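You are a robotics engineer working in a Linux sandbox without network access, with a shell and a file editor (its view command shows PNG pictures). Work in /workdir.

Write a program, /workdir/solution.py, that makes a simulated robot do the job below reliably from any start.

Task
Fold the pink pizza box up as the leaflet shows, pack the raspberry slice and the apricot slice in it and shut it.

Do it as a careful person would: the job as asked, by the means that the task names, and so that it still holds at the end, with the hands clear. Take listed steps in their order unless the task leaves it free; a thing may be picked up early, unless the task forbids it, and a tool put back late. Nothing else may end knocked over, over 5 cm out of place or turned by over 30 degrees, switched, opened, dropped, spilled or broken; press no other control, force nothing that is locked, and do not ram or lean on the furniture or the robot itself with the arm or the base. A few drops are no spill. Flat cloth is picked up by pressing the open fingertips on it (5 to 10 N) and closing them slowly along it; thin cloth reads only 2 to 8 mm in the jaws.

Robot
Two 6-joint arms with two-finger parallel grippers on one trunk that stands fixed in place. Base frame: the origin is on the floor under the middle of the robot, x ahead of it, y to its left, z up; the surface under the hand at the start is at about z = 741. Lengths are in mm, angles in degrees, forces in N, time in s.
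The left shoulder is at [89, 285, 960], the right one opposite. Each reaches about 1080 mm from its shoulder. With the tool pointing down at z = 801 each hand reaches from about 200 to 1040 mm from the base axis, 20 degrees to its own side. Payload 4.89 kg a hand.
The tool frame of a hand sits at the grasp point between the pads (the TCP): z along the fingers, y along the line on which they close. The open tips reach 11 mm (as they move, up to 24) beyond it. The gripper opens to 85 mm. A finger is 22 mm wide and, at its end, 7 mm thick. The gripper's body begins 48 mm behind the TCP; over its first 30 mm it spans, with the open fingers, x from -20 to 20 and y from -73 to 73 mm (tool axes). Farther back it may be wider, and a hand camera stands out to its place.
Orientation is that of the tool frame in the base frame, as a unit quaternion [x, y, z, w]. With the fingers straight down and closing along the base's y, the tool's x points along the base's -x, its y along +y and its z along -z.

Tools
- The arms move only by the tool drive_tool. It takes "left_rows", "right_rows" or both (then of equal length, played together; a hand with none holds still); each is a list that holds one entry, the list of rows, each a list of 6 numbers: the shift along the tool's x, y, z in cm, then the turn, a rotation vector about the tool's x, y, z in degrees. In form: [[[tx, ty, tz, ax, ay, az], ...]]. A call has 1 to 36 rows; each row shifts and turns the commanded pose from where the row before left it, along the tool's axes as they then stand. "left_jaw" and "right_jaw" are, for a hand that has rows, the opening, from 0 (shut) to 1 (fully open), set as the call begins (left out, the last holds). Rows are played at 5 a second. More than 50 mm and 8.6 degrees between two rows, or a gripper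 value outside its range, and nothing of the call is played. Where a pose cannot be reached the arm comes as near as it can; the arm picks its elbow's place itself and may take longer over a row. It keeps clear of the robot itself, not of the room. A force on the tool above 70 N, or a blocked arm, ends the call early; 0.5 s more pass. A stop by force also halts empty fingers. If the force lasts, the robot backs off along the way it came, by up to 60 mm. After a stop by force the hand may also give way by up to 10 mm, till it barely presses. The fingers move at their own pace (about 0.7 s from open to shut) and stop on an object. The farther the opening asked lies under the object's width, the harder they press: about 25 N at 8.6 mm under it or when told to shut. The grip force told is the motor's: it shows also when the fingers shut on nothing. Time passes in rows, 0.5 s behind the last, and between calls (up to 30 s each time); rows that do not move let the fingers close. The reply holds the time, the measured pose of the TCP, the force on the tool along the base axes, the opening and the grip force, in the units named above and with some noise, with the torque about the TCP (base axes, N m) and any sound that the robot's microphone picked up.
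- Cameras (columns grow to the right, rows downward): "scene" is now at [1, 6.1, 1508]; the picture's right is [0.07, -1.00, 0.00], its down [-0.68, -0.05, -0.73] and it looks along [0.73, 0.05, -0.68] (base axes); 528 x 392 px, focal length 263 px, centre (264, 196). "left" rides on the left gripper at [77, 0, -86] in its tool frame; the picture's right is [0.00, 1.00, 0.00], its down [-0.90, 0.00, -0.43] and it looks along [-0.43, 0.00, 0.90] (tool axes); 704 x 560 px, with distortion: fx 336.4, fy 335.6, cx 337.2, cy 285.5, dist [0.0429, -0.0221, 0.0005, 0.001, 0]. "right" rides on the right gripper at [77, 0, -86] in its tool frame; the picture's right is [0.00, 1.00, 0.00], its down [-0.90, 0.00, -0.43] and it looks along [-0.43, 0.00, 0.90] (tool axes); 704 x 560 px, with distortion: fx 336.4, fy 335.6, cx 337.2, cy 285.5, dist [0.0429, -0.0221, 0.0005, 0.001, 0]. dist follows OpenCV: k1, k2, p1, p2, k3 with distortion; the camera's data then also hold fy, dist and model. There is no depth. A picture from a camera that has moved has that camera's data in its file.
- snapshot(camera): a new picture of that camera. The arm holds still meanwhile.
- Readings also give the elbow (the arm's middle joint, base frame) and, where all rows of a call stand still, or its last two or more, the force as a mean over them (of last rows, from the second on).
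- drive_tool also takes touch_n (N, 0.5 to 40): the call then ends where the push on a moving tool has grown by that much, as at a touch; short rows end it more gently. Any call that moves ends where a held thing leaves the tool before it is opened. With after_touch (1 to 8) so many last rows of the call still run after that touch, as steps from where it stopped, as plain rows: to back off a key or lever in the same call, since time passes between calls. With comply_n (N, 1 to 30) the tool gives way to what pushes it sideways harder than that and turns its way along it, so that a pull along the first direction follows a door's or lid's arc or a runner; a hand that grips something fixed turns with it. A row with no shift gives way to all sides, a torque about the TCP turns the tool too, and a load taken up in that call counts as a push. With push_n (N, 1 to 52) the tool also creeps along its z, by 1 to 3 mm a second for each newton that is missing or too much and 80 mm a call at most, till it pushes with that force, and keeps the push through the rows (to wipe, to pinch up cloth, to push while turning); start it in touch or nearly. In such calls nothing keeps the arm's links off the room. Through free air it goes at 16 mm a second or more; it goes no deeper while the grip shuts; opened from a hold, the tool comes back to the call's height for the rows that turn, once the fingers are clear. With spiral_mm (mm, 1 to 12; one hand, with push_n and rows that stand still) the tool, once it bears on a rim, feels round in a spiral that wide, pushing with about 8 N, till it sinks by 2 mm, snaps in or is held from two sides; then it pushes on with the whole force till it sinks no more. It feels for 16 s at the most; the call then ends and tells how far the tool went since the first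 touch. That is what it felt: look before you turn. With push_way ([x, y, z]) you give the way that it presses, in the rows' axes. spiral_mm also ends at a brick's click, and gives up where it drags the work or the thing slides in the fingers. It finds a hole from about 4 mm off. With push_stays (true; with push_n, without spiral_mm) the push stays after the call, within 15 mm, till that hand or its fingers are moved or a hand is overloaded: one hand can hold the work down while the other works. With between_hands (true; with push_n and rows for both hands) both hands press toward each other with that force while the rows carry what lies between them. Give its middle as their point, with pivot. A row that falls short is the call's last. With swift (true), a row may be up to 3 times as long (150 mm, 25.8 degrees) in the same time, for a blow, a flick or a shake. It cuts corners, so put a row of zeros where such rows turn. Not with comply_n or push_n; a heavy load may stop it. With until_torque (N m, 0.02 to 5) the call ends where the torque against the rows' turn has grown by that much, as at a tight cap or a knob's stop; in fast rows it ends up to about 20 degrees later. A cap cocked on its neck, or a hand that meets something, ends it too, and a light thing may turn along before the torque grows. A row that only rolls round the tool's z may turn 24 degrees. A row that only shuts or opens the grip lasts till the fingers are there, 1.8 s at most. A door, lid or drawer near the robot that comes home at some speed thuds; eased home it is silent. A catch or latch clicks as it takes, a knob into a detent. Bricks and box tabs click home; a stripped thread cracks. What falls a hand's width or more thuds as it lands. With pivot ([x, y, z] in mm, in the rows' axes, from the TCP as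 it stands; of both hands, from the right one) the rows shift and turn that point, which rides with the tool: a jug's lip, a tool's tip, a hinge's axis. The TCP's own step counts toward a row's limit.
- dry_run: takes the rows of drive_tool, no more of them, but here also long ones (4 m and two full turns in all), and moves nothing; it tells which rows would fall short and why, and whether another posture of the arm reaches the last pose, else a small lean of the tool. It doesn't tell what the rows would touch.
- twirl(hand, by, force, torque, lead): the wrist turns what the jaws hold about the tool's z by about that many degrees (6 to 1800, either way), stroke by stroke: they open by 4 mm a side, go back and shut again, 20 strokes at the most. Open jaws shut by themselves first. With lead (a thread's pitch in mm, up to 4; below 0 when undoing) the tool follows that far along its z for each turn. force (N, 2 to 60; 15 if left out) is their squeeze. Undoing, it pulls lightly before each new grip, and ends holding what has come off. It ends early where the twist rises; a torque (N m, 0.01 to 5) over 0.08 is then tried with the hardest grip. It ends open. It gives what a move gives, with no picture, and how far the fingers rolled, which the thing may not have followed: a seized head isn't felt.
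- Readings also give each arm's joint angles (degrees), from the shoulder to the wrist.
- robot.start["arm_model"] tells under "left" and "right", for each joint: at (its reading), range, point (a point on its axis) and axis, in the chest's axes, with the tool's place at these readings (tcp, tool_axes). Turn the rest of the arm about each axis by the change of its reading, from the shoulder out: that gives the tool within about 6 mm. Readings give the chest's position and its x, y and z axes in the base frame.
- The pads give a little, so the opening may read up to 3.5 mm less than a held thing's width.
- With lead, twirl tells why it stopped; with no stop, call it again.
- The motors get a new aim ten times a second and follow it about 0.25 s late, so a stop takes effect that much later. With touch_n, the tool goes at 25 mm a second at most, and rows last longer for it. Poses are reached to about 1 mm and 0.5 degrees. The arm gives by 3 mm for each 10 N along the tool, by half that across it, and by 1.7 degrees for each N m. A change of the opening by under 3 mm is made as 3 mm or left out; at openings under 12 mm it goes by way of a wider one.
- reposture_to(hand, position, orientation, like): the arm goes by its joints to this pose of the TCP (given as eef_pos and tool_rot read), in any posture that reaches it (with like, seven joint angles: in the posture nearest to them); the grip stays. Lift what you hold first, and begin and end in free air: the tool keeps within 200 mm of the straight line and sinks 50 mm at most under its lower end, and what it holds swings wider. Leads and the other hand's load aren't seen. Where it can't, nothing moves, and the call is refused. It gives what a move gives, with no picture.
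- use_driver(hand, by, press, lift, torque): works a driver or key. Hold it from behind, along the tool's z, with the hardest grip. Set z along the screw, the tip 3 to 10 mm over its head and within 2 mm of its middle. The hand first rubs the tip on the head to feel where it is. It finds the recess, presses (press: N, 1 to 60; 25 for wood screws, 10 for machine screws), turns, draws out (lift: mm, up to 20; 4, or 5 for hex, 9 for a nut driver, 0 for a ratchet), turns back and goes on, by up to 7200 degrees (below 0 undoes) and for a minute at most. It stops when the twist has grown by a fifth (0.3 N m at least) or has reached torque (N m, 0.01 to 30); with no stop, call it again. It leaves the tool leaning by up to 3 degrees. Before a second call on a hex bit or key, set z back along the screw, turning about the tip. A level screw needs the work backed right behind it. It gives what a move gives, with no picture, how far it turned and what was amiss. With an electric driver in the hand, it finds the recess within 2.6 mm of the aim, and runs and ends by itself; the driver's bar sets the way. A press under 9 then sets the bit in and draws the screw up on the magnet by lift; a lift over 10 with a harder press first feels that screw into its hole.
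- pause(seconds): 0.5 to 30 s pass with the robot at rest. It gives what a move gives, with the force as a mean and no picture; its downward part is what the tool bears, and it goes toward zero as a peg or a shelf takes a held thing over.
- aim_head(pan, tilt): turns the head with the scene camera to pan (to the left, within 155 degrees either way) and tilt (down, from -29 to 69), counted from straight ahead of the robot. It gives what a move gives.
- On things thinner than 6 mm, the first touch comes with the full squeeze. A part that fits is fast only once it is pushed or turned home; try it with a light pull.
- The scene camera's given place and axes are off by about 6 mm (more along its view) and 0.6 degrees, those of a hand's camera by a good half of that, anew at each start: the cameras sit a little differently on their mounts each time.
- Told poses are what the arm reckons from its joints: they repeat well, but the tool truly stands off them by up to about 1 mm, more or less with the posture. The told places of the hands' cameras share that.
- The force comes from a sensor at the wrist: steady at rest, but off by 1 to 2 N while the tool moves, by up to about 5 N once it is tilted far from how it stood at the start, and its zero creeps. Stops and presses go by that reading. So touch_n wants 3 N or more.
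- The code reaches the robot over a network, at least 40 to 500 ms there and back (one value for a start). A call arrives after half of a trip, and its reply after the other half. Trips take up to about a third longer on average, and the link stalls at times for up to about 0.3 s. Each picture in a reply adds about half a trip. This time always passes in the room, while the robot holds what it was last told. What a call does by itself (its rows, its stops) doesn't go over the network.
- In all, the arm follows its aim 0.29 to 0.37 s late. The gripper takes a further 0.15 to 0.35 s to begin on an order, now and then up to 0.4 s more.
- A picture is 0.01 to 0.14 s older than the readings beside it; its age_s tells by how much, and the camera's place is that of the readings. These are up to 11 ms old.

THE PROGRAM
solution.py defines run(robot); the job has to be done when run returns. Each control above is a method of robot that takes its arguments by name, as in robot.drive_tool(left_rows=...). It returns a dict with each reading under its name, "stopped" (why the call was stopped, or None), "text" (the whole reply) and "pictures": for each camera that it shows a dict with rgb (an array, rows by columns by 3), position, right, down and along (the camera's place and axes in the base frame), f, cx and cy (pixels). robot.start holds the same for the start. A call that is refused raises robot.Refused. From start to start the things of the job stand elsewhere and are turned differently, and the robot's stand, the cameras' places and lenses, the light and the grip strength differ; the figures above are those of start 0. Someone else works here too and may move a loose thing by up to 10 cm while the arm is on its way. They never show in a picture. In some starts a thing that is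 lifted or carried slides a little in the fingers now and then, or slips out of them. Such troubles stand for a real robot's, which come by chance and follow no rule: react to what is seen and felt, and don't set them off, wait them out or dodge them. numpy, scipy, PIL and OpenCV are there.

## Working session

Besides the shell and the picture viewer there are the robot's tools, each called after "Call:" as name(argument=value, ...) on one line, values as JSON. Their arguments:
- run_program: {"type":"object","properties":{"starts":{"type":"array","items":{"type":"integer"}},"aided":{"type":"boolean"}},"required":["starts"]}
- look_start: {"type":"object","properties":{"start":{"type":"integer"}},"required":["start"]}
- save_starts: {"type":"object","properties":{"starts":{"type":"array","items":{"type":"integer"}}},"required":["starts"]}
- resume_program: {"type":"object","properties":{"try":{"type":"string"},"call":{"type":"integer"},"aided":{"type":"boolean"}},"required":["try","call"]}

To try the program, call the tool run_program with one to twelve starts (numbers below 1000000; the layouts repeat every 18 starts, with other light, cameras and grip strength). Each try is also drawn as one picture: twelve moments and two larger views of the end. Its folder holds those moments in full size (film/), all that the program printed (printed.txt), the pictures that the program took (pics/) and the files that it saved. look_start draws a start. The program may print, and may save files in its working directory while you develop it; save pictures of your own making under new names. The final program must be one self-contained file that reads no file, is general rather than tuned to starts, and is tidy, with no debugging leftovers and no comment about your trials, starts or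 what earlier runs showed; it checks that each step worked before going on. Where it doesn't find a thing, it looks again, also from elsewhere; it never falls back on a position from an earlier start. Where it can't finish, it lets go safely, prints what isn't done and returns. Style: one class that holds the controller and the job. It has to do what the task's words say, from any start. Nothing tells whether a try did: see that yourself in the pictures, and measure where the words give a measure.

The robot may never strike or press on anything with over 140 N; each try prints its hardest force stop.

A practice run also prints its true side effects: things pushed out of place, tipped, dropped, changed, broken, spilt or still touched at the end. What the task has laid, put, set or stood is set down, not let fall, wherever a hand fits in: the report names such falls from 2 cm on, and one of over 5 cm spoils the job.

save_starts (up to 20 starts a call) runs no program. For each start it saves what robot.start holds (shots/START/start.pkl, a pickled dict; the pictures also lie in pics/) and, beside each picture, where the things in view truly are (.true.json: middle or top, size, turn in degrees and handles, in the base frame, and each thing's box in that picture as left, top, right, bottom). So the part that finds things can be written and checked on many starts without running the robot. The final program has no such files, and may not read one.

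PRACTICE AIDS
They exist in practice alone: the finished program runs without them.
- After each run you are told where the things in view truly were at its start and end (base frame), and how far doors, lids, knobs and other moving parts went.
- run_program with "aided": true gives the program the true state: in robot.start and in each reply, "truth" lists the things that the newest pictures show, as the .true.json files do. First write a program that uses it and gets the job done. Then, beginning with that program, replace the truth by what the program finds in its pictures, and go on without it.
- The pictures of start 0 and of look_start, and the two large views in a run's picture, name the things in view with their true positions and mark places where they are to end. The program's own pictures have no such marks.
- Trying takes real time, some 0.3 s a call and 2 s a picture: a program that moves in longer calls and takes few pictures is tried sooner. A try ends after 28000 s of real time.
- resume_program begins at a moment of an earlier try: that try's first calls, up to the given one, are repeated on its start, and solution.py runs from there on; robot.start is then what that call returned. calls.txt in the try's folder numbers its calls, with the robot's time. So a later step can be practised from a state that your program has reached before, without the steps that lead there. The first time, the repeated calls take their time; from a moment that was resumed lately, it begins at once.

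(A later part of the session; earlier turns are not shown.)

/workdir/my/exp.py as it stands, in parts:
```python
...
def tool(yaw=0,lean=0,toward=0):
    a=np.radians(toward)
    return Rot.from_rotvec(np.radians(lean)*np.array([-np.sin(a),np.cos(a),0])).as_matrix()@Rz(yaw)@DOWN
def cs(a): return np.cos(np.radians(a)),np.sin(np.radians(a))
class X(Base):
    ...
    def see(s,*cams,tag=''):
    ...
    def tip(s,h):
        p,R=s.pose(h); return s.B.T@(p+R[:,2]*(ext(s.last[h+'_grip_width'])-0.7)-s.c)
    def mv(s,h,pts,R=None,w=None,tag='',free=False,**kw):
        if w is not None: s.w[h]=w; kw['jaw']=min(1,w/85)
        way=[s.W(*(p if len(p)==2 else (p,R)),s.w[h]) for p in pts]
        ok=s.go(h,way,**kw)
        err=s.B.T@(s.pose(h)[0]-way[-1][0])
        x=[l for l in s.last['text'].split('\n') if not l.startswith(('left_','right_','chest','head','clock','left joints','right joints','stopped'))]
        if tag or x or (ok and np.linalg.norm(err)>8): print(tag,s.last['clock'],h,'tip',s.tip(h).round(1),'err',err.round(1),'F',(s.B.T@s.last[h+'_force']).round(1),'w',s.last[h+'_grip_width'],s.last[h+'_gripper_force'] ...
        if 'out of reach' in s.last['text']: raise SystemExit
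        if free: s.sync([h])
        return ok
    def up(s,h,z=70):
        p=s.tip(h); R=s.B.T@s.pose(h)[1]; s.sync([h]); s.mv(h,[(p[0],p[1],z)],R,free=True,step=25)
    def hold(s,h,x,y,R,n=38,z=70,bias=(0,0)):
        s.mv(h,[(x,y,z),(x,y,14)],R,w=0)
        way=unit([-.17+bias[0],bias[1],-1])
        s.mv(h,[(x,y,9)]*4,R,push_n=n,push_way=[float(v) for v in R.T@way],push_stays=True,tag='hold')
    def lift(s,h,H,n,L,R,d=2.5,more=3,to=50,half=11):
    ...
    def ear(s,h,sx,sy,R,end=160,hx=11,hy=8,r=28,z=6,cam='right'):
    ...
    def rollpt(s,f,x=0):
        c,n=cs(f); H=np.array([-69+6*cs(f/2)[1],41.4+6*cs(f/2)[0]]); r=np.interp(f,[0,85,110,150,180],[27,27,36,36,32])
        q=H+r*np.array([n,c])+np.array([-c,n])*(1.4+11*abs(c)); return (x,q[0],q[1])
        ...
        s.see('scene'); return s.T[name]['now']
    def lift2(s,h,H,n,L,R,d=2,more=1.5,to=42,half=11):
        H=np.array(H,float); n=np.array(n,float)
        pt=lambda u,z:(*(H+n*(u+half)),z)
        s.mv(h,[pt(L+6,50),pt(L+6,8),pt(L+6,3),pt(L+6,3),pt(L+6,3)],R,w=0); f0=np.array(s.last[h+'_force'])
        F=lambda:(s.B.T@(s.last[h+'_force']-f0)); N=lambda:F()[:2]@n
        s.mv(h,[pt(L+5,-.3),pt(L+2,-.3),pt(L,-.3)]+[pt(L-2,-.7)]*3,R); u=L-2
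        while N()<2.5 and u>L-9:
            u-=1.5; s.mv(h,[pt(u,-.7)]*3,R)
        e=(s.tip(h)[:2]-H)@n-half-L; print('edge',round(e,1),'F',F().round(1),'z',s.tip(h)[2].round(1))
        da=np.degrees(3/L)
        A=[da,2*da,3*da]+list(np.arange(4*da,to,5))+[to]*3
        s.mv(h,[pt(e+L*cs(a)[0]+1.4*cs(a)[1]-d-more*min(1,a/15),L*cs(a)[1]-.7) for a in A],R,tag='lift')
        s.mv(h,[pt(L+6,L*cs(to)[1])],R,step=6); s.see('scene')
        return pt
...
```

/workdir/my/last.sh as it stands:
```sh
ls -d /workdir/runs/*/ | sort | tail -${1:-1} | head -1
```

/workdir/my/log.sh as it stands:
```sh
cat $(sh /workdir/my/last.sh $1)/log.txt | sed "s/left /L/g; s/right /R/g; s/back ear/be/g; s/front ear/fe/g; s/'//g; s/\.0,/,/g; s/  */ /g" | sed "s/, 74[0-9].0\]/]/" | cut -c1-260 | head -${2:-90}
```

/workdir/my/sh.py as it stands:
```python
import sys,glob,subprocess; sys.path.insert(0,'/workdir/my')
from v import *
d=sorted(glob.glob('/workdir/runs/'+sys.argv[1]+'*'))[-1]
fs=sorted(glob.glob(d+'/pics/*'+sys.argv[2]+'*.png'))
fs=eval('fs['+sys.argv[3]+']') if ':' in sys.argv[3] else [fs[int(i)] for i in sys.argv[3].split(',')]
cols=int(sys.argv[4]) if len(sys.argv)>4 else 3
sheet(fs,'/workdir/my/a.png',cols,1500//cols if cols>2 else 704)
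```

Call:
resume_program(try="012_start1", call=11, aided=true)

```text
start 1: the program ran to its end; ended at 262 s after 102 calls; force stops 10, the hardest at 78 N; side effects: bake box is still touched; picture: runs/015_start1/film.png
truly, at the start (base frame, mm): pink pizza box middle [782.0, 185.0, 744.0], turned 5.0 degrees; raspberry slice middle [850.0, -71.0, 763.0], turned 172.0 degrees; pink pizza box inside top [782.0, 187.0, 746.0], turned 5.0 degrees; apricot slice middle [812.0, -152.0, 763.0], turned 9.0 degrees; pink pizza box left back ear middle [674.0, 264.0, 744.0], turned to 0.0 degrees (shut 90.0, open 0.0); pink pizza box left side middle [681.0, 177.0, 744.0], turned to 0.0 degrees (shut 90.0, open 0.0); pastry board middle [807.0, -107.0, 749.0], turned -84.0 degrees; pink pizza box left lid wing middle [676.0, 352.0, 744.0], turned to 0.0 degrees (shut 90.0, open 0.0); pink pizza box left front ear middle [689.0, 87.0, 744.0], turned to -0.0 degrees (shut 90.0, open 0.0); pink pizza box back wall middle [774.0, 274.0, 744.0], turned to -0.0 degrees (shut 90.0, open 0.0); pink pizza box lid middle [767.0, 357.0, 744.0], turned to 0.0 degrees (shut 90.0, open 0.0); pink pizza box front wall middle [790.0, 97.0, 744.0], turned to -0.0 degrees (shut 90.0, open 0.0)
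truly, at the end (base frame, mm): pink pizza box middle [775.0, 165.0, 744.0], turned 5.0 degrees; raspberry slice middle [850.0, -71.0, 763.0], turned 172.0 degrees; pink pizza box inside top [774.0, 167.0, 746.0], turned 5.0 degrees; apricot slice middle [812.0, -152.0, 763.0], turned 9.0 degrees; pink pizza box back wall middle [766.0, 254.0, 745.0], turned to 0.1 degrees (shut 90.0, open 0.0); pink pizza box right front ear middle [883.0, 85.0, 745.0], turned to 0.1 degrees (shut 90.0, open 0.0); pink pizza box left back ear middle [666.0, 244.0, 745.0], turned to 0.2 degrees (shut 90.0, open 0.0); pink pizza box right back ear middle [867.0, 262.0, 745.0], turned to 0.1 degrees (shut 90.0, open 0.0); pink pizza box left side middle [674.0, 156.0, 745.0], turned to 1.6 degrees (shut 90.0, open 0.0); pink pizza box lid middle [759.0, 337.0, 745.0], turned to -0.1 degrees (shut 90.0, open 0.0); pink pizza box right side middle [875.0, 175.0, 745.0], turned to 0.9 degrees (shut 90.0, open 0.0); pink pizza box front wall middle [783.0, 77.0, 745.0], turned to 0.1 degrees (shut 90.0, open 0.0); pink pizza box wall top middle [785.0, 54.0, 745.0], turned to -0.0 degrees (shut 90.0, open 0.0); pink pizza box inner wall middle [787.0, 32.0, 745.0], turned to -0.0 degrees (shut 90.0, open 0.0); pink pizza box left lid wing middle [667.0, 331.0, 745.0], turned to 0.0 degrees (shut 90.0, open 0.0); pink pizza box right lid wing middle [849.0, 348.0, 745.0], turned to 0.0 degrees (shut 90.0, open 0.0)
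truly, parts that move: pink pizza box left back ear turns from 90 (shut) to 0 (open) degrees: 0 at the start, 0 to 0.2 on the way, 0.2 at the end; pink pizza box left side turns from 90 (shut) to 0 (open) degrees: 0 at the start, 0 to 1.6 on the way, 1.6 at the end; pink pizza box left lid wing turns from 90 (shut) to 0 (open) degrees: 0 at the start, 0 to 0 on the way, 0 at the end; pink pizza box left front ear turns from 90 (shut) to 0 (open) degrees: -0 at the start, -0 to 0.2 on the way, 0.2 at the end; pink pizza box back wall turns from 90 (shut) to 0 (open) degrees: -0 at the start, -0 to 0.2 on the way, 0.1 at the end; pink pizza box lid turns from 90 (shut) to 0 (open) degrees: 0 at the start, -0.3 to 0 on the way, -0.1 at the end; pink pizza box front wall turns from 90 (shut) to 0 (open) degrees: -0 at the start, -0 to 0.1 on the way, 0.1 at the end; pink pizza box wall top turns from 90 (shut) to 0 (open) degrees: 0 at the start, 0 to 0 on the way, -0 at the end
```

```bash
cd /workdir && sed -i 's/| cut -c1-260/| sed "s\/, 74[0-9].0\\]\/]\/" | cut -c1-260/' my/log.sh; sh my/log.sh 1 80; tail -8 runs/015_start1/calls.txt
```

```text
 T [[709, 169], 5, 0] {}
 T [[709, 169], 5, 0] {}
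hold 27.7 Rtip [ -0.8 -36. 7.7] err [-1. -1.1 -1.4] F [-1.5 -2.5 35.4] w 0.0 17.7
edge -1.0 F [-5.3 1.2 2.1] z 0.5
lift 36.4 Ltip [-117.6 25.6 26. ] err [0.7 0.4 0.3] F [-0.5 -0.1 -0.9] w 0.0 21.5
 T [[710, 169], 4, 0] {}
edge -0.4 F [-7.2 0.5 4.4] z 0.7
lift 46.9 Ltip [-118.5 25.6 26. ] err [0.4 0.4 0.3] F [-0.5 -0.5 -0.7] w 0.0 20.6
 T [[711, 169], 4, 0] {}
edge -0.3 F [-4.4 -0.4 2.5] z 0.5
lift 57.3 Ltip [-118.4 25.2 25.8] err [0.7 0. 0.1] F [-0.4 -0.6 -0.5] w 0.0 21.4
 T [[711, 169], 4, 0] {Lside: 0.7}
up 63.7 Ltip [-92.9 25.2 29.4] err [0. 0. 0.1] F [-0.1 0.2 -0.9] w 0.0 21.5
over162 67.8 Ltip [-46.8 25.9 15.7] err [0.2 0.7 0.7] F [-0.4 -0.1 0.2] w 0.0 21.6
 T [[712, 169], 3, 0] {Lside: 1.6}
 T [[712, 169], 3, 0] {Lside: 1.6}
STOP stopped in row 27 (Lhand): the force on the tool passed its limit at 74 N (the reading
over259 78.4 Ltip [-45.6 25.3 3.9] err [30.6 0.3 41. ] F [-4. 0.4 7.4] w 0.0 17.1 stops so far: 1, the hardest at 74 N
 T [[712, 170], 3, 0] {Lside: 1.6}
 82.3 Ltip [-106.1 25.5 30.7] err [ 1.3 0.6 -1.9] F [-0.2 -0.3 1. ] w 0.0 21.5 stops so far: 1, the hardest at 74 N
 T [[712, 170], 3, 0] {Lside: 1.6}
STOP stopped in row 26 (Lhand): the force on the tool passed its limit at 73 N (the reading
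over356 89.0 Ltip [-43.9 25.1 3.6] err [79.3 0.2 6. ] F [-2.6 0.2 5.9] w 0.0 17.5 stops so far: 2, the hardest at 74 N
 T [[713, 170], 3, 0] {Lside: 1.6}
 92.9 Ltip [-106.7 25. 31.3] err [ 0.7 0.1 -1.3] F [-0. -0.2 0.1] w 0.0 21.4 stops so far: 2, the hardest at 74 N
 T [[713, 170], 3, 0] {Lside: 1.6}
STOP stopped in row 26 (Lhand): the force on the tool passed its limit at 74 N (the reading
over454 99.6 Ltip [-45.1 24.7 3.8] err [ 36.1 -0.1 -37.1] F [-3.1 -0. 5.1] w 0.0 16.6 stops so far: 3, the hardest at 74 N
 T [[712, 169], 4, 0] {Lside: 1.6}
 103.6 Ltip [-106.5 25.7 31.2] err [ 0.8 0.7 -1.4] F [ 0.2 -0.1 0.7] w 0.0 21.4 stops so far: 3, the hardest at 74 N
 T [[712, 169], 4, 0] {Lside: 1.6}
STOP stopped in row 26 (Lhand): the force on the tool passed its limit at 74 N (the reading
over551 110.3 Ltip [-45.2 25.5 3.7] err [-0.3 0.5 8.4] F [-2.1 -0.3 5.2] w 0.0 17.0 stops so far: 4, the hardest at 74 N
 T [[711, 169], 4, 0] {Lside: 1.6}
 114.2 Ltip [-106.6 25.3 30.9] err [ 0.7 0.3 -1.7] F [-0.1 0.1 0.2] w 0.0 21.6 stops so far: 4, the hardest at 74 N
 T [[711, 169], 4, 0] {Lside: 1.6}
STOP stopped in row 26 (Lhand): the force on the tool passed its limit at 74 N (the reading
over648 120.9 Ltip [-45.3 24.9 3.8] err [50.7 -0.1 40.3] F [-3.5 0.4 5.7] w 0.0 17.2 stops so far: 5, the hardest at 74 N
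 T [[710, 169], 4, 0] {Lside: 1.6}
 124.9 Ltip [-106.3 25.8 31. ] err [ 1. 0.8 -1.6] F [ 0.1 -0.3 0. ] w 0.0 21.5 stops so far: 5, the hardest at 74 N
 T [[710, 169], 4, 0] {Lside: 1.6}
 126.9 Ltip [-106.7 25.6 68.4] err [ 0.6 0.6 -1.6] F [-0.2 -0.4 0.3] w 0.0 21.5 stops so far: 5, the hardest at 74 N
 130.4 Ltip [139.4 24.8 2.6] err [ 1.3 -0.2 -0.4] F [-0.1 0. 0.4] w 0.0 20.9 stops so far: 5, the hardest at 74 N
 132.7 Ltip [132.7 25.5 0.6] err [2.5 0.5 1.3] F [ 3.2 -0.2 4.7] w 0.0 21.3 stops so far: 5, the hardest at 74 N
edge 0.7 F [ 3.3 -0.2 4.3] z 0.6
lift 136.1 Ltip [121.1 25.4 24.8] err [ 0.9 0.4 -0.9] F [ 0.8 -0.3 -0.6] w 0.0 21.7 stops so far: 5, the hardest at 74 N
 137.8 Ltip [139.4 26. 25.7] err [ 1.3 1. -0.7] F [-0.7 -1. 0.5] w 0.0 22.1 stops so far: 5, the hardest at 74 N
 T [[710, 169], 4, 0] {Lside: 1.6, Rside: 1.3}
 140.7 Ltip [139.8 25.7 2.1] err [ 1.6 0.7 -0.9] F [ 0.2 -0.5 0. ] w 0.0 21.2 stops so far: 5, the hardest at 74 N
 143.0 Ltip [132.5 25.3 0.5] err [2.3 0.3 1.2] F [ 2.9 -0. 4.4] w 0.0 21.7 stops so far: 5, the hardest at 74 N
edge 0.5 F [2.7 0.5 4.4] z 0.5
lift 146.2 Ltip [121.3 25.3 24.3] err [ 1.3 0.3 -1.4] F [ 0.5 -0.6 0.6] w 0.0 21.6 stops so far: 5, the hardest at 74 N
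 148.2 Ltip [139.3 25.9 25.6] err [ 1.1 0.9 -0.8] F [-0.3 -0.3 -0.3] w 0.0 21.8 stops so far: 5, the hardest at 74 N
 T [[710, 169], 4, 0] {Lside: 1.6, Rside: 1.4}
 151.1 Ltip [139.3 25.6 2.5] err [ 1.1 0.6 -0.5] F [ 0.1 -0. 0.4] w 0.0 21.8 stops so far: 5, the hardest at 74 N
 153.4 Ltip [132.3 25.5 0.6] err [2.1 0.5 1.3] F [ 3. -0.8 4.5] w 0.0 21.6 stops so far: 5, the hardest at 74 N
edge 0.3 F [ 2.9 -0.8 4.1] z 0.6
lift 156.7 Ltip [120.5 25.4 24.5] err [ 0.6 0.4 -1.2] F [ 0.1 -0.5 0. ] w 0.0 21.7 stops so far: 5, the hardest at 74 N
 158.6 Ltip [139. 25.2 26.1] err [ 0.8 0.2 -0.3] F [-0.5 -0.1 0.3] w 0.0 21.6 stops so far: 5, the hardest at 74 N
 T [[709, 169], 4, 0] {Lside: 1.6, Rside: 1.3}
up 163.0 Ltip [94.2 25.1 28.1] err [ 1.1 0.1 -1.2] F [ 1.1 -0.3 0.4] w 0.0 22.0 stops so far: 5, the hardest at 74 N
over162 167.1 Ltip [48.3 25.7 13.6] err [ 1.2 0.7 -1.4] F [ 0.6 -0.1 0.7] w 0.0 21.6 stops so far: 5, the hardest at 74 N
 T [[708, 169], 5, 0] {Lside: 1.6, Rside: 1.0}
 171.8 Ltip [108.5 25.4 32.2] err [ 0.8 0.5 -0.4] F [0.1 0.1 0. ] w 0.0 21.1 stops so far: 5, the hardest at 74 N
 T [[709, 169], 5, 0] {Lside: 1.6, Rside: 1.0}
STOP stopped in row 26 (Lhand): the force on the tool passed its limit at 78 N (the reading
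over260 178.5 Ltip [61.2 23.3 3.1] err [-16.5 -1.6 40.3] F [-1. 0.2 6.1] w 0.0 17.5 stops so far: 6, the hardest at 78 N
 T [[723, 169], 5, 0] {Lside: 1.6, Rside: 1.0}
 182.4 Ltip [107. 25.2 30.4] err [-0.3 0.3 -2.2] F [0.2 0.1 0.6] w 0.0 22.0 stops so far: 6, the hardest at 78 N
 T [[723, 169], 5, 0] {Lside: 1.6, Rside: 1.0}
STOP stopped in row 25 (Lhand): the force on the tool passed its limit at 74 N (the reading
over358 189.1 Ltip [56.3 23.7 3.2] err [-67.5 -1.2 4.7] F [-2.3 -0.3 5.9] w 0.0 17.5 stops so far: 7, the hardest at 78 N
 T [[735, 168], 5, 0] {Lside: 1.6, Rside: 1.0}
 193.1 Ltip [106.4 25.1 31.7] err [-1.2 0.2 -0.9] F [0.1 0.1 0.7] w 0.0 22.1 stops so far: 7, the hardest at 78 N
 T [[735, 168], 5, 0] {Lside: 1.6, Rside: 1.0}
STOP stopped in row 26 (Lhand): the force on the tool passed its limit at 76 N (the reading
over456 199.7 Ltip [58.8 22.8 3.1] err [-21.9 -2.1 -37.8] F [ 0.1 -0.5 7.7] w 0.0 16.7 stops so far: 8, the hardest at 78 N
 T [[750, 167], 4, 0] {Lside: 1.6, Rside: 1.0}
 203.7 Ltip [106.8 25.3 30.5] err [-0.7 0.4 -2.1] F [-0.2 0.1 0.7] w 0.0 21.4 stops so far: 8, the hardest at 78 N
 T [[750, 167], 4, 0] {Lside: 1.6, Rside: 1.0}
106 247.5 s drive_tool
107 247.9 s snapshot
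108 251.6 s drive_tool
109 253.3 s drive_tool
110 256.9 s drive_tool
111 258.5 s drive_tool
112 260.4 s drive_tool
113 262.2 s drive_tool
```

```bash
cd /workdir
python3 - <<'EOF'
s=open('my/exp.py').read()
s=s[:s.index("    def lift2(")]
s+='''    def lift2(s,h,H,n,L,yaw,d=2.5,more=2.5,to=42,w=82,lean=2.8):
        H=np.array(H,float); n=np.array(n,float); R=tool(yaw,lean,np.degrees(np.arctan2(n[1],n[0])))
        j=R[:,1]*np.sign(R[:2,1]@n)
        pt=lambda u,z:tuple(np.array([*(H+n*u),z])-j*w/2)
        s.mv(h,[pt(L+6,55),pt(L+6,8),pt(L+6,3),pt(L+6,3),pt(L+6,3)],R,w=w); f0=np.array(s.last[h+'_force'])
        F=lambda:(s.B.T@(s.last[h+'_force']-f0)); N=lambda:F()[:2]@n
        s.mv(h,[pt(L+5,0),pt(L+2,0),pt(L,0)]+[pt(L-2,-.3)]*3,R); u=L-2
        while N()<2.5 and u>L-9:
            u-=1.5; s.mv(h,[pt(u,-.3)]*3,R)
        P=s.tip(h)+j*s.last[h+'_grip_width']/2
        e=(P[:2]-H)@n-L; print('edge',round(e,1),'F',F().round(1),'z',P[2].round(1),'w',s.last[h+'_grip_width'])
        da=np.degrees(3/L)
        A=[da,2*da,3*da]+list(np.arange(4*da,to,5))+[to]*3
        s.mv(h,[pt(e+L*cs(a)[0]+1.4*cs(a)[1]-d-more*min(1,a/15),L*cs(a)[1]-.3-4*cs(a)[1]) for a in A],R,tag='lift')
        s.mv(h,[pt(L+6,L*cs(to)[1]),pt(L+6,max(50,L*cs(to)[1]))],R,step=10); s.see('scene',h)
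    def fold2(s,h,H,n,L,yaw,R,name,want,first=150,half=11,top_end=185,**kw):
        for k in range(3):
            s.lift2(h,H,n,L,yaw,**kw)
            if s.T[name]['now']>6: break
        else: raise SystemExit
        H=np.array(H,float); n=np.array(n,float)
        pt=lambda u,z:(*(H+n*(u+half)),z)
        a0=15
        s.mv(h,[pt(L+6,55)]*2,R,w=0)
        s.mv(h,[pt(L+5,8),pt(L+4,1)]+[pt(L*cs(a)[0]+1.4*cs(a)[1]-1,max(1,L*(cs(a)[1]-cs(a0)[1]))) for a in list(range(a0,91,10))+[90]*3],R,step=15,tag='up')
        top=lambda a:pt(L*cs(a)[0]-8,1.4+L*cs(a)[1]-1.4*cs(a)[0])
        z1=top(130)[2]; end=first
        for k in range(5):
            arc=[pt(2,z1-3),pt(-L*.3,z1-3)]+[top(a) for a in list(np.arange(135,end,6))+[end]]
            s.mv(h,arc+arc[-1:]*3,R,tag=f'over{end:.0f}',step=8); s.see('scene')
            s.mv(h,[top(140),pt(-L*.5,L+6),pt(15,L+6),pt(15,z1)],R,step=12); s.see('scene',h); a=s.T[name]['now']
            if a<50: raise SystemExit
            if a>want-2 or end>=top_end: break
            end=min(top_end,end+max(1.5,(want-a)*1.1))
        s.mv(h,[pt(15,70)],R)
'''
s=s.replace("'right joints','stopped'))]","'right joints','stopped','stops so far'))]").replace("        if 'out of reach' in s.last['text']: raise SystemExit","        if 'out of reach' in s.last['text'] or 'passed its limit' in s.last['text']: raise SystemExit")
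open('my/exp.py','w').write(s)
EOF
cat my/base.py my/exp.py > solution.py; cat >> solution.py <<'EOF'
def run(robot):
    s=X(robot); s.z=742.8; s.see()
    HR=tool(90,30,-90); HL=tool(-90,30,90); D=tool(); J=tool(-90)
    s.hold('right',0,-35,HR)
    s.fold2('left',(-81.5,25),(-1,0),39.5,-90,D,'left side',90,first=165)
    s.fold2('left',(81.5,25),(1,0),39.5,-90,D,'right side',90,first=165)
    E=tool(0,15,90)
    s.ear('left',1,1,E,z=7.5,end=160); s.ear('left',-1,1,E,z=7.5,end=160)
    s.mv('left',[(0,80,70)],HL)
    s.up('right'); E=tool(0,20,-90); s.mv('right',[(0,-100,70)],E)
    s.hold('left',0,45,HL)
    s.ear('right',1,-1,E,z=8,end=148); s.ear('right',-1,-1,E,z=8,end=148)
    s.lift2('right',(0,-69),(0,-1),84.5,0,to=50,more=1)
EOF
```

```text
(no output)
```

Call:
resume_program(try="012_start1", call=11, aided=true)

```text
start 1: the program ran to its end; ended at 186 s after 76 calls; force stops 0; side effects: bake box is still touched; picture: runs/016_start1/film.png
truly, at the start (base frame, mm): pink pizza box middle [782.0, 185.0, 744.0], turned 5.0 degrees; raspberry slice middle [850.0, -71.0, 763.0], turned 172.0 degrees; pink pizza box inside top [782.0, 187.0, 746.0], turned 5.0 degrees; apricot slice middle [812.0, -152.0, 763.0], turned 9.0 degrees; pink pizza box left back ear middle [674.0, 264.0, 744.0], turned to 0.0 degrees (shut 90.0, open 0.0); pink pizza box left side middle [681.0, 177.0, 744.0], turned to 0.0 degrees (shut 90.0, open 0.0); pastry board middle [807.0, -107.0, 749.0], turned -84.0 degrees; pink pizza box left lid wing middle [676.0, 352.0, 744.0], turned to 0.0 degrees (shut 90.0, open 0.0); pink pizza box left front ear middle [689.0, 87.0, 744.0], turned to -0.0 degrees (shut 90.0, open 0.0); pink pizza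 box back wall middle [774.0, 274.0, 744.0], turned to -0.0 degrees (shut 90.0, open 0.0); pink pizza box lid middle [767.0, 357.0, 744.0], turned to 0.0 degrees (shut 90.0, open 0.0); pink pizza box front wall middle [790.0, 97.0, 744.0], turned to -0.0 degrees (shut 90.0, open 0.0)
truly, at the end (base frame, mm): pink pizza box middle [709.0, 170.0, 744.0], turned 4.0 degrees; raspberry slice middle [850.0, -71.0, 763.0], turned 172.0 degrees; pink pizza box inside top [709.0, 172.0, 746.0], turned 4.0 degrees; apricot slice middle [812.0, -152.0, 763.0], turned 9.0 degrees; pink pizza box back wall middle [703.0, 259.0, 745.0], turned to 0.0 degrees (shut 90.0, open 0.0); pink pizza box right back ear middle [765.0, 241.0, 765.0], turned to 86.3 degrees (shut 90.0, open 0.0); pink pizza box wall top middle [717.0, 59.0, 745.0], turned to -0.1 degrees (shut 90.0, open 0.0); pink pizza box inner wall middle [719.0, 36.0, 745.0], turned to -0.0 degrees (shut 90.0, open 0.0); pink pizza box front wall middle [716.0, 82.0, 745.0], turned to 0.3 degrees (shut 90.0, open 0.0); pink pizza box right front ear middle [773.0, 105.0, 765.0], turned to 81.6 degrees (shut 90.0, open 0.0); pink pizza box left front ear middle [655.0, 95.0, 765.0], turned to 76.6 degrees (shut 90.0, open 0.0); pink pizza box right side middle [792.0, 176.0, 764.0], turned to 86.2 degrees (shut 90.0, open 0.0); pink pizza box left side middle [627.0, 164.0, 764.0], turned to 86.3 degrees (shut 90.0, open 0.0); pink pizza box lid middle [697.0, 342.0, 745.0], turned to -0.0 degrees (shut 90.0, open 0.0); pink pizza box right lid wing middle [788.0, 351.0, 745.0], turned to 0.0 degrees (shut 90.0, open 0.0); pink pizza box left lid wing middle [606.0, 338.0, 745.0], turned to 0.0 degrees (shut 90.0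, open 0.0)
truly, parts that move: pink pizza box left back ear turns from 90 (shut) to 0 (open) degrees: 0 at the start, -78.9 to 155.8 on the way, 84.7 at the end; pink pizza box left side turns from 90 (shut) to 0 (open) degrees: 0 at the start, 0 to 161 on the way, 86.3 at the end; pink pizza box left lid wing turns from 90 (shut) to 0 (open) degrees: 0 at the start, 0 to 0 on the way, 0 at the end; pink pizza box left front ear turns from 90 (shut) to 0 (open) degrees: -0 at the start, -78.9 to 141.2 on the way, 76.6 at the end; pink pizza box back wall turns from 90 (shut) to 0 (open) degrees: -0 at the start, -0 to -0 on the way, 0 at the end; pink pizza box lid turns from 90 (shut) to 0 (open) degrees: 0 at the start, 0 to 0 on the way, -0 at the end; pink pizza box front wall turns from 90 (shut) to 0 (open) degrees: -0 at the start, -0 to 0.3 on the way, 0.3 at the end; pink pizza box wall top turns from 90 (shut) to 0 (open) degrees: 0 at the start, -0.1 to 0 on the way, -0.1 at the end
```

```bash
cd /workdir && sh my/log.sh 1 70; tail -4 runs/016_start1/calls.txt
```

```text
 T [[709, 169], 5, 0] {}
 T [[709, 169], 5, 0] {}
hold 27.8 Rtip [ -0.9 -35.9 7.7] err [-1.1 -1. -1.4] F [-2.3 -2.2 36.1] w 0.0 17.7
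edge -1.3 F [-3.7 -0.3 3. ] z 0.7 w 83.2
lift 38.7 Ltip [-68.4 25.9 25.8] err [-3.7 0.8 -0.7] F [-11.3 1.8 1.7] w 84.8 6.4
 T [[710, 170], 4, 0] {Lside: 14.4}
up 50.3 Ltip [-93.6 25.8 29.4] err [-0.7 0.6 0.1] F [-4.5 0.9 1.5] w 0.0 17.0
over165 54.4 Ltip [-45.2 25.5 18.5] err [1. 0.3 5.5] F [-0.9 -1.5 11.4] w 0.0 16.0
 T [[710, 170], 4, 0] {Lbe: -69.2, Lfe: -69.2, Lside: 157.9}
 T [[710, 170], 4, 0] {Lbe: -33.5, Lfe: -33.4, Lside: 83.8}
over172 64.0 Ltip [-45.9 25.6 15.7] err [-0.5 0.4 7.3] F [-7.7 0.9 18. ] w 0.0 17.1
 T [[710, 170], 4, 0] {Lbe: -78.9, Lfe: -78.9, Lside: 161.0}
 T [[710, 170], 4, 0] {Lbe: -40.7, Lfe: -40.7, Lside: 91.7}
edge -0.7 F [ 5.5 -0.9 -0.9] z 0.8 w 83.2
lift 82.1 Ltip [68.3 26.9 27.5] err [3. 1.9 1.1] F [8.7 0.8 1.6] w 84.5 4.9
 T [[710, 170], 4, 0] {Lbe: -40.7, Lfe: -40.7, Lside: 91.7, Rside: 16.5}
up 93.7 Ltip [94.2 26.7 30.5] err [1.3 1.5 1.2] F [ 3.4 -1.8 0.8] w 0.0 16.6
over165 97.8 Ltip [48.3 26.8 21.6] err [1.7 1.5 8.6] F [ 1.6 0.6 16.7] w 0.0 17.7
 T [[710, 170], 4, 0] {Lbe: -40.7, Lfe: -40.7, Lside: 91.7, Rbe: -58.3, Rfe: -58.3, Rside: 155.2}
 T [[710, 170], 4, 0] {Lbe: -40.7, Lfe: -40.7, Lside: 91.7, Rbe: -32.3, Rfe: -32.3, Rside: 83.3}
over172 107.5 Ltip [47. 26.5 15.8] err [1.5 1.2 7.8] F [ 0.4 0.7 15.5] w 0.0 17.1
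 T [[710, 170], 4, 0] {Lbe: -40.7, Lfe: -40.7, Lside: 91.7, Rbe: -77.7, Rfe: -77.8, Rside: 160.4}
 T [[710, 170], 4, 0] {Lbe: -40.7, Lfe: -40.7, Lside: 91.7, Rbe: -40.1, Rfe: -40.1, Rside: 91.5}
ear 120.5 Ltip [59. 45.7 7.6] err [0.6 1. 0.1] F [-0.5 -0.3 0.5] w 0.0 21.3
 T [[710, 170], 4, 0] {Lbe: -40.7, Lfe: -40.7, Lside: 91.7, Rbe: 158.7, Rfe: -40.1, Rside: 87.2}
 T [[710, 170], 4, 0] {Lbe: -40.7, Lfe: -40.7, Lside: 91.7, Rbe: 86.3, Rfe: -40, Rside: 86.7}
ear 131.2 Ltip [-58. 45. 7.2] err [ 0.2 0.3 -0.3] F [0.4 0.5 0.2] w 0.0 22.1
 T [[710, 170], 4, 0] {Lbe: 155.7, Lfe: -40.7, Lside: 88.9, Rbe: 86.3, Rfe: -40, Rside: 86.7}
 T [[710, 170], 4, 0] {Lbe: 84.8, Lfe: -40.7, Lside: 87.7, Rbe: 86.3, Rfe: -40, Rside: 86.7}
 139.9 Rtip [ -4.1 -35.7 49.1] err [ -3.1 1. -20.7] F [ 0.3 -0.2 0.1] w 0.0 22.5
hold 147.9 Ltip [ 0. 46. 8.2] err [-0.5 1.1 -0.9] F [-0.7 -2.9 36.3] w 0.0 17.1
ear 155.6 Rtip [ 55.2 -50.1 8. ] err [1.1 0. 0. ] F [-0.6 -0.3 0.7] w 0.0 21.7
 T [[709, 170], 4, 0] {Lbe: 84.7, Lside: 87.7, Rbe: 86.3, Rfe: 148.1, Rside: 86.8}
 T [[709, 170], 4, 0] {Lbe: 84.7, Lfe: -40.7, Lside: 87.7, Rbe: 86.3, Rfe: 81.6, Rside: 86.2}
ear 166.1 Rtip [-52.9 -50.7 7.9] err [ 0.9 -0.5 -0.1] F [ 1.1 -0.2 0. ] w 0.0 22.1
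 T [[709, 170], 4, 0] {Lbe: 84.7, Lfe: 141.2, Lside: 89.1, Rbe: 86.3, Rfe: 81.6, Rside: 86.2}
 T [[709, 170], 4, 0] {Lbe: 84.7, Lfe: 76.6, Lside: 86.3, Rbe: 86.3, Rfe: 81.6, Rside: 86.2}
edge -1.8 F [ 0.6 -5.9 0. ] z -0.0 w 83.5
lift 182.2 Rtip [ 0.3 -78.3 63.7] err [ 0.3 -0.1 0.4] F [ 0.2 0.5 -0.1] w 82.0 0.1
 T [[709, 170], 4, 0] {Lbe: 84.7, Lfe: 76.6, Lside: 86.3, Rbe: 86.3, Rfe: 81.6, Rside: 86.2}
84 182.2 s drive_tool
85 184.5 s drive_tool
86 184.9 s snapshot
87 185.5 s snapshot
```

```bash
cd /workdir
cat my/base.py my/exp.py > solution.py; cat >> solution.py <<'EOF'
def run(robot):
    s=X(robot); s.z=742.8; s.see()
    h='right'; H=np.array([0,-69.]); n=np.array([0,-1.]); L=84.5; w=82
    R=tool(0,2.8,-90); j=R[:,1]*np.sign(R[:2,1]@n)
    pt=lambda u,z:tuple(np.array([*(H+n*u),z])-j*w/2)
    s.mv(h,[pt(L+6,55),pt(L+6,8),pt(L+6,3),pt(L+6,3),pt(L+6,3)],R,w=w); f0=np.array(s.last[h+'_force'])
    def rd(tag):
        P=s.tip(h)+j*s.last[h+'_grip_width']/2
        print(tag,'e',round((P[:2]-H)@n-L,1),'z',P[2].round(1),'F',(s.B.T@(s.last[h+'_force']-f0))[1:].round(1),s.last[h+'_grip_width'])
    for z in (0,-1,-2):
        s.mv(h,[pt(L+6,z)]*3,R); rd(f'z{z}')
    s.mv(h,[pt(L+6,1)]*3,R)
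    for u in (2,0,-1,-2,-3,-4,-5,-6,-7,-8,-10):
        s.mv(h,[pt(L+u,-.3)]*3,R); rd(f'u{u}')
    for d in (1.5,2.5,3.5,5):
        s.mv(h,[pt(L+6,6),pt(L+6,0),pt(L+2,-.3),pt(L,-.3)]+[pt(L-d,-.3)]*3,R,step=5); rd(f'd{d}')
        for z in (1,2.5,5,10):
            s.mv(h,[pt(L-d,z)]*3,R,step=2); rd(f'   z{z}')
EOF
```

```text
(no output)
```

Call:
resume_program(try="016_start1", call=87, aided=true)

```text
start 1: the program ran to its end; ended at 257 s after 38 calls; force stops 0; side effects: bake box is still touched; bake box inner is still touched; picture: runs/017_start1/film.png
truly, at the start (base frame, mm): pink pizza box middle [782.0, 185.0, 744.0], turned 5.0 degrees; raspberry slice middle [850.0, -71.0, 763.0], turned 172.0 degrees; pink pizza box inside top [782.0, 187.0, 746.0], turned 5.0 degrees; apricot slice middle [812.0, -152.0, 763.0], turned 9.0 degrees; pink pizza box left back ear middle [674.0, 264.0, 744.0], turned to 0.0 degrees (shut 90.0, open 0.0); pink pizza box left side middle [681.0, 177.0, 744.0], turned to 0.0 degrees (shut 90.0, open 0.0); pastry board middle [807.0, -107.0, 749.0], turned -84.0 degrees; pink pizza box left lid wing middle [676.0, 352.0, 744.0], turned to 0.0 degrees (shut 90.0, open 0.0); pink pizza box left front ear middle [689.0, 87.0, 744.0], turned to -0.0 degrees (shut 90.0, open 0.0); pink pizza box back wall middle [774.0, 274.0, 744.0], turned to -0.0 degrees (shut 90.0, open 0.0); pink pizza box lid middle [767.0, 357.0, 744.0], turned to 0.0 degrees (shut 90.0, open 0.0); pink pizza box front wall middle [790.0, 97.0, 744.0], turned to -0.0 degrees (shut 90.0, open 0.0)
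truly, at the end (base frame, mm): pink pizza box middle [710.0, 171.0, 744.0], turned 4.0 degrees; raspberry slice middle [850.0, -71.0, 763.0], turned 172.0 degrees; pink pizza box inside top [710.0, 173.0, 746.0], turned 4.0 degrees; apricot slice middle [812.0, -152.0, 763.0], turned 9.0 degrees; pink pizza box wall top middle [718.0, 60.0, 749.0], turned to 3.2 degrees (shut 90.0, open 0.0); pink pizza box inner wall middle [720.0, 38.0, 753.0], turned to 2.5 degrees (shut 90.0, open 0.0); pink pizza box front wall middle [717.0, 83.0, 747.0], turned to 5.9 degrees (shut 90.0, open 0.0); pink pizza box back wall middle [703.0, 260.0, 745.0], turned to 0.0 degrees (shut 90.0, open 0.0); pink pizza box right back ear middle [765.0, 243.0, 765.0], turned to 86.3 degrees (shut 90.0, open 0.0); pink pizza box left back ear middle [645.0, 235.0, 765.0], turned to 84.7 degrees (shut 90.0, open 0.0); pink pizza box left front ear middle [656.0, 96.0, 765.0], turned to 76.6 degrees (shut 90.0, open 0.0); pink pizza box right front ear middle [774.0, 107.0, 765.0], turned to 81.6 degrees (shut 90.0, open 0.0); pink pizza box right side middle [793.0, 178.0, 764.0], turned to 86.2 degrees (shut 90.0, open 0.0); pink pizza box left side middle [627.0, 165.0, 764.0], turned to 86.3 degrees (shut 90.0, open 0.0); pink pizza box lid middle [697.0, 343.0, 745.0], turned to -0.0 degrees (shut 90.0, open 0.0); pink pizza box right lid wing middle [788.0, 353.0, 745.0], turned to 0.0 degrees (shut 90.0, open 0.0)
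truly, parts that move: pink pizza box left back ear turns from 90 (shut) to 0 (open) degrees: 0 at the start, -78.9 to 155.8 on the way, 84.7 at the end; pink pizza box left side turns from 90 (shut) to 0 (open) degrees: 0 at the start, 0 to 161 on the way, 86.3 at the end; pink pizza box left lid wing turns from 90 (shut) to 0 (open) degrees: 0 at the start, 0 to 0 on the way, 0 at the end; pink pizza box left front ear turns from 90 (shut) to 0 (open) degrees: -0 at the start, -78.9 to 141.2 on the way, 76.6 at the end; pink pizza box back wall turns from 90 (shut) to 0 (open) degrees: -0 at the start, -0 to -0 on the way, 0 at the end; pink pizza box lid turns from 90 (shut) to 0 (open) degrees: 0 at the start, 0 to 0 on the way, -0 at the end; pink pizza box front wall turns from 90 (shut) to 0 (open) degrees: -0 at the start, -0 to 6 on the way, 5.9 at the end; pink pizza box wall top turns from 90 (shut) to 0 (open) degrees: 0 at the start, -0.1 to 3.2 on the way, 3.2 at the end
```

```bash
cd /workdir && sh my/log.sh 1 70
```

```text
 T [[709, 170], 4, 0] {Lbe: 84.7, Lfe: 76.6, Lside: 86.3, Rbe: 86.3, Rfe: 81.6, Rside: 86.2}
 T [[709, 170], 4, 0] {Lbe: 84.7, Lfe: 76.6, Lside: 86.3, Rbe: 86.3, Rfe: 81.6, Rside: 86.2}
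z0 e 6.7 z 0.3 F [ 0.1 -1.2] 82.0
z-1 e 5.9 z 0.2 F [-1. 1.3] 82.5
z-2 e 6.0 z 0.1 F [-0.2 2.9] 82.5
u2 e 2.3 z 0.4 F [-0.6 0.3] 82.5
u0 e 0.6 z 0.2 F [-1.4 0.6] 82.5
u-1 e -0.2 z 0.5 F [-1.6 0.2] 82.5
u-2 e -1.0 z 0.2 F [-1.9 -0.1] 82.5
u-3 e -2.0 z 0.2 F [-3.6 -0.5] 82.8
u-4 e -2.2 z 0.1 F [-6.2 -0.1] 83.2
u-5 e -2.3 z 0.2 F [-6.6 -1.4] 83.2
u-6 e -2.4 z 0.2 F [-8.3 -1.5] 83.5
u-7 e -2.8 z 0.4 F [-10.9 -1.4] 84.0
u-8 e -3.2 z 0.4 F [-11.1 -0.9] 84.0
u-10 e -3.5 z 0.5 F [-14.8 -0.7] 84.8
d1.5 e -1.8 z 0.2 F [-1.2 -0.5] 82.0
 z1 e -1.6 z 1.1 F [-0.5 -0.3] 82.0
 z2.5 e -1.6 z 3.0 F [-0.7 -0.5] 82.0
 z5 e -1.2 z 5.2 F [-0.8 -1. ] 82.0
 z10 e -2.0 z 10.8 F [-0.7 -1. ] 82.0
d2.5 e -2.4 z 0.4 F [-1.4 -0.4] 82.5
 z1 e -2.8 z 1.9 F [-1.4 -0.7] 82.0
 z2.5 e -3.0 z 3.1 F [-0.9 -0.4] 82.0
 z5 e -2.7 z 5.7 F [-1.3 -0.7] 82.0
 z10 e -3.4 z 10.9 F [-1.5 -1. ] 82.0
d3.5 e -3.0 z 0.4 F [-3.7 -1.4] 82.8
 z1 e -2.8 z 1.4 F [-4.8 -1.8] 82.8
 z2.5 e -3.2 z 2.7 F [-4.4 -1.6] 82.8
 z5 e -3.4 z 5.2 F [-4.3 -1.7] 82.8
 z10 e -4.0 z 10.8 F [-3.5 -1.5] 82.5
d5 e -3.2 z 0.5 F [-7.1 -1.1] 83.2
 z1 e -3.3 z 1.4 F [-7.7 -0.9] 83.5
 z2.5 e -3.5 z 3.1 F [-5.6 -1.5] 83.2
 z5 e -3.7 z 5.7 F [-5.9 -0.9] 83.2
 z10 e -4.2 z 10.8 F [-5.5 -1.2] 82.8
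```

```bash
cd /workdir
cat my/base.py my/exp.py > solution.py; cat >> solution.py <<'EOF'
def run(robot):
    s=X(robot); s.z=742.8; s.see(); h='right'
    for k in range(3):
        s.lift2('right',(0,-69),(0,-1),84.5,0,to=50,d=3,more=3)
        if s.T['front wall']['now']>6: break
    R=tool(90); L=84.5
    pt=lambda u,z:(0,-69-u-11,z)
    s.mv(h,[pt(L+5,80),pt(L+5,15)]+[pt(L*cs(a)[0]+1.4,L*cs(a)[1]-13) for a in list(range(20,91,10))+[90]*2],R,w=0,step=15,tag='up'); s.see('right')
    for fs in ((15,30,45,60),(75,90),(105,),(120,),(130,140),(150,160),(165,170),(175,180),(184,188)):
        way=[s.rollpt(f) for f in fs]
        s.mv(h,way+way[-1:]*3,R,step=6,tag=f'f{fs[-1]}'); s.see('right')
        if np.linalg.norm(s.last['right_force'])>35: break
    s.mv(h,[(0,-35,s.tip(h)[2]),(0,-35,70)],R,step=10,tag='off'); s.see('right')
EOF
```

```text
(no output)
```

Call:
resume_program(try="016_start1", call=87, aided=true)

```text
start 1: the program ran to its end; ended at 252 s after 38 calls; force stops 0; side effects: bake box is still touched; picture: runs/018_start1/film.png
truly, at the start (base frame, mm): pink pizza box middle [782.0, 185.0, 744.0], turned 5.0 degrees; raspberry slice middle [850.0, -71.0, 763.0], turned 172.0 degrees; pink pizza box inside top [782.0, 187.0, 746.0], turned 5.0 degrees; apricot slice middle [812.0, -152.0, 763.0], turned 9.0 degrees; pink pizza box left back ear middle [674.0, 264.0, 744.0], turned to 0.0 degrees (shut 90.0, open 0.0); pink pizza box left side middle [681.0, 177.0, 744.0], turned to 0.0 degrees (shut 90.0, open 0.0); pastry board middle [807.0, -107.0, 749.0], turned -84.0 degrees; pink pizza box left lid wing middle [676.0, 352.0, 744.0], turned to 0.0 degrees (shut 90.0, open 0.0); pink pizza box left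 front ear middle [689.0, 87.0, 744.0], turned to -0.0 degrees (shut 90.0, open 0.0); pink pizza box back wall middle [774.0, 274.0, 744.0], turned to -0.0 degrees (shut 90.0, open 0.0); pink pizza box lid middle [767.0, 357.0, 744.0], turned to 0.0 degrees (shut 90.0, open 0.0); pink pizza box front wall middle [790.0, 97.0, 744.0], turned to -0.0 degrees (shut 90.0, open 0.0)
truly, at the end (base frame, mm): pink pizza box middle [710.0, 168.0, 744.0], turned 4.0 degrees; raspberry slice middle [850.0, -71.0, 763.0], turned 172.0 degrees; pink pizza box inside top [710.0, 169.0, 746.0], turned 4.0 degrees; apricot slice middle [812.0, -152.0, 763.0], turned 9.0 degrees; pink pizza box back wall middle [704.0, 256.0, 745.0], turned to 0.1 degrees (shut 90.0, open 0.0); pink pizza box right back ear middle [764.0, 239.0, 764.0], turned to 86.3 degrees (shut 90.0, open 0.0); pink pizza box inner wall middle [715.0, 93.0, 794.0], turned to 33.7 degrees (shut 90.0, open 0.0); pink pizza box left back ear middle [646.0, 231.0, 764.0], turned to 84.7 degrees (shut 90.0, open 0.0); pink pizza box wall top middle [716.0, 76.0, 779.0], turned to 56.6 degrees (shut 90.0, open 0.0); pink pizza box front wall middle [715.0, 87.0, 760.0], turned to 52.6 degrees (shut 90.0, open 0.0); pink pizza box right side middle [791.0, 173.0, 764.0], turned to 90.3 degrees (shut 90.0, open 0.0); pink pizza box left side middle [629.0, 162.0, 764.0], turned to 90.2 degrees (shut 90.0, open 0.0); pink pizza box lid middle [698.0, 339.0, 745.0], turned to -0.1 degrees (shut 90.0, open 0.0); pink pizza box right lid wing middle [789.0, 348.0, 745.0], turned to 0.0 degrees (shut 90.0, open 0.0); pink pizza box left lid wing middle [606.0, 335.0, 745.0], turned to 0.0 degrees (shut 90.0, open 0.0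); pink pizza box lid flap middle [692.0, 418.0, 745.0], turned to 0.0 degrees (shut 90.0, open 0.0)
truly, parts that move: pink pizza box left back ear turns from 90 (shut) to 0 (open) degrees: 0 at the start, 0 to 84.7 on the way, 84.7 at the end; pink pizza box left side turns from 90 (shut) to 0 (open) degrees: 0 at the start, 0 to 90.3 on the way, 90.2 at the end; pink pizza box left lid wing turns from 90 (shut) to 0 (open) degrees: 0 at the start, 0 to 0 on the way, 0 at the end; pink pizza box left front ear turns from 90 (shut) to 0 (open) degrees: -0 at the start, -0 to 101.6 on the way, 94.2 at the end; pink pizza box back wall turns from 90 (shut) to 0 (open) degrees: -0 at the start, -0 to 0.1 on the way, 0.1 at the end; pink pizza box lid turns from 90 (shut) to 0 (open) degrees: 0 at the start, -0.1 to 0 on the way, -0.1 at the end; pink pizza box front wall turns from 90 (shut) to 0 (open) degrees: -0 at the start, -0 to 91.4 on the way, 52.6 at the end; pink pizza box right back ear turns from 90 (shut) to 0 (open) degrees: 86.3 at the start, 86.3 to 86.3 on the way, 86.3 at the end
```

```bash
cd /workdir && sh my/log.sh 1 70 | sed 's/Lbe: [0-9.]*, //; s/Rbe: [0-9.]*, //';  python3 my/sh.py 018 right -9: 3; tail -3 runs/018*/calls.txt
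```

```text
 T [[709, 170], 4, 0] {Lfe: 76.6, Lside: 86.3, Rfe: 81.6, Rside: 86.2}
 T [[709, 170], 4, 0] {Lfe: 76.6, Lside: 86.3, Rfe: 81.6, Rside: 86.2}
edge -2.1 F [ 0.8 -3.3 0. ] z 0.1 w 82.8
lift 197.4 Rtip [ 0. -75.7 63.7] err [ 0.1 -0.4 0.4] F [-0.1 0.7 0.8] w 82.0 0.0
 T [[710, 170], 4, 0] {front wall: 1.7, inner wall: -0.8, Lfe: 76.6, Lside: 86.3, Rfe: 81.6, Rside: 86.2, wall top: -1.2}
edge -2.5 F [-1.2 -4.3 1.6] z 0.2 w 82.8
lift 211.6 Rtip [ 0.7 -76. 65.2] err [ 0.8 -1. 1.4] F [-1.2 -3.7 2.6] w 83.2 3.7
 T [[710, 171], 4, 0] {front wall: 15.8, Lfe: 76.6, Lside: 83.7, Rfe: 81.6, Rside: 86.1}
up 221.6 Rtip [ 0.2 -81.2 71.9] err [0.2 0.1 0.4] F [-0.5 -1.4 0.9] w 0.0 17.4
 T [[710, 171], 4, 0] {front wall: 85.2, inner wall: 5.7, Lside: 81.5, Rside: 84.9, wall top: 6.9}
f60 225.6 Rtip [ 0.9 -45.7 67.8] err [0.9 0.3 1.7] F [-0.4 -2.4 2. ] w 0.0 16.6
 T [[710, 171], 4, 0] {front wall: 91.4, inner wall: 12.5, Lfe: 96.7, Lside: 81.4, Rfe: 102, Rside: 84.2, wall top: 40.6}
f90 228.8 Rtip [ 0.8 -35.3 49.3] err [0.7 0.5 2.2] F [ 0.1 -1.3 3.5] w 0.0 17.0
 T [[710, 171], 4, 0] {front wall: 91.4, inner wall: 12.4, Lfe: 101.3, Lside: 83.7, Rfe: 101.5, Rside: 84.1, wall top: 68.0}
f105 231.4 Rtip [ 1. -30.2 43.9] err [ 1. -0.2 3.6] F [-0.3 -2.1 5.5] w 0.0 17.2
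 T [[710, 171], 4, 0] {front wall: 91.4, inner wall: 19.6, Lfe: 101.6, Lside: 84.3, Rfe: 101.5, Rside: 84.3, wall top: 69.3}
f120 234.2 Rtip [ 1.4 -29. 39.2] err [1.3 0.1 6.8] F [-0.9 -2.6 10.7] w 0.0 16.9
 T [[710, 171], 4, 0] {front wall: 91.2, inner wall: 34.8, Lfe: 100.3, Lside: 85, Rfe: 100.2, Rside: 85, wall top: 66.4}
f140 236.9 Rtip [ 1. -31.5 25.7] err [0.9 1.1 3.5] F [-0.2 1.5 5. ] w 0.0 16.8
 T [[710, 171], 4, 0] {front wall: 90.6, inner wall: 40.1, Lside: 89.1, Rside: 89.1, wall top: 90.0}
f160 239.5 Rtip [ 0.5 -37.5 17.7] err [0.5 2.6 3.8] F [1.2 4. 5.3] w 0.0 16.9
 T [[710, 171], 4, 0] {front wall: 89.5, inner wall: 52.5, Lside: 90.3, Rside: 90.3, wall top: 98.0}
f170 242.3 Rtip [ 0.2 -40.4 16.2] err [0.2 4.6 5. ] F [-0.2 8. 6.3] w 0.0 16.7
 T [[710, 171], 4, 0] {front wall: 88.3, inner wall: 58.4, Lside: 90.3, Rside: 90.3, wall top: 97.9}
f180 245.0 Rtip [ 0.3 -41.5 16.2] err [0.2 8.7 6.8] F [ 1.3 18.8 8.8] w 0.0 17.3
 T [[710, 170], 4, 0] {front wall: 88.3, inner wall: 59.5, Lside: 90.3, Rside: 90.3, wall top: 97.2}
f188 247.7 Rtip [ -0. -43.2 16.3] err [-0.2 11.5 8.7] F [-0.9 25.9 11.6] w 0.0 17.6
 T [[710, 168], 4, 0] {front wall: 88.3, inner wall: 60.9, Lside: 90.3, Rside: 90.3, wall top: 96.3}
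off 251.2 Rtip [ 0.1 -34.5 70.6] err [0.2 0.5 0.6] F [-0.2 0. 0.8] w 0.0 21.6
 T [[710, 167], 4, 0] {front wall: 52.6, inner wall: 33.7, Lside: 90.2, Rside: 90.3, wall top: 56.6}
123 248.1 s snapshot
124 251.2 s drive_tool
125 251.7 s snapshot
```

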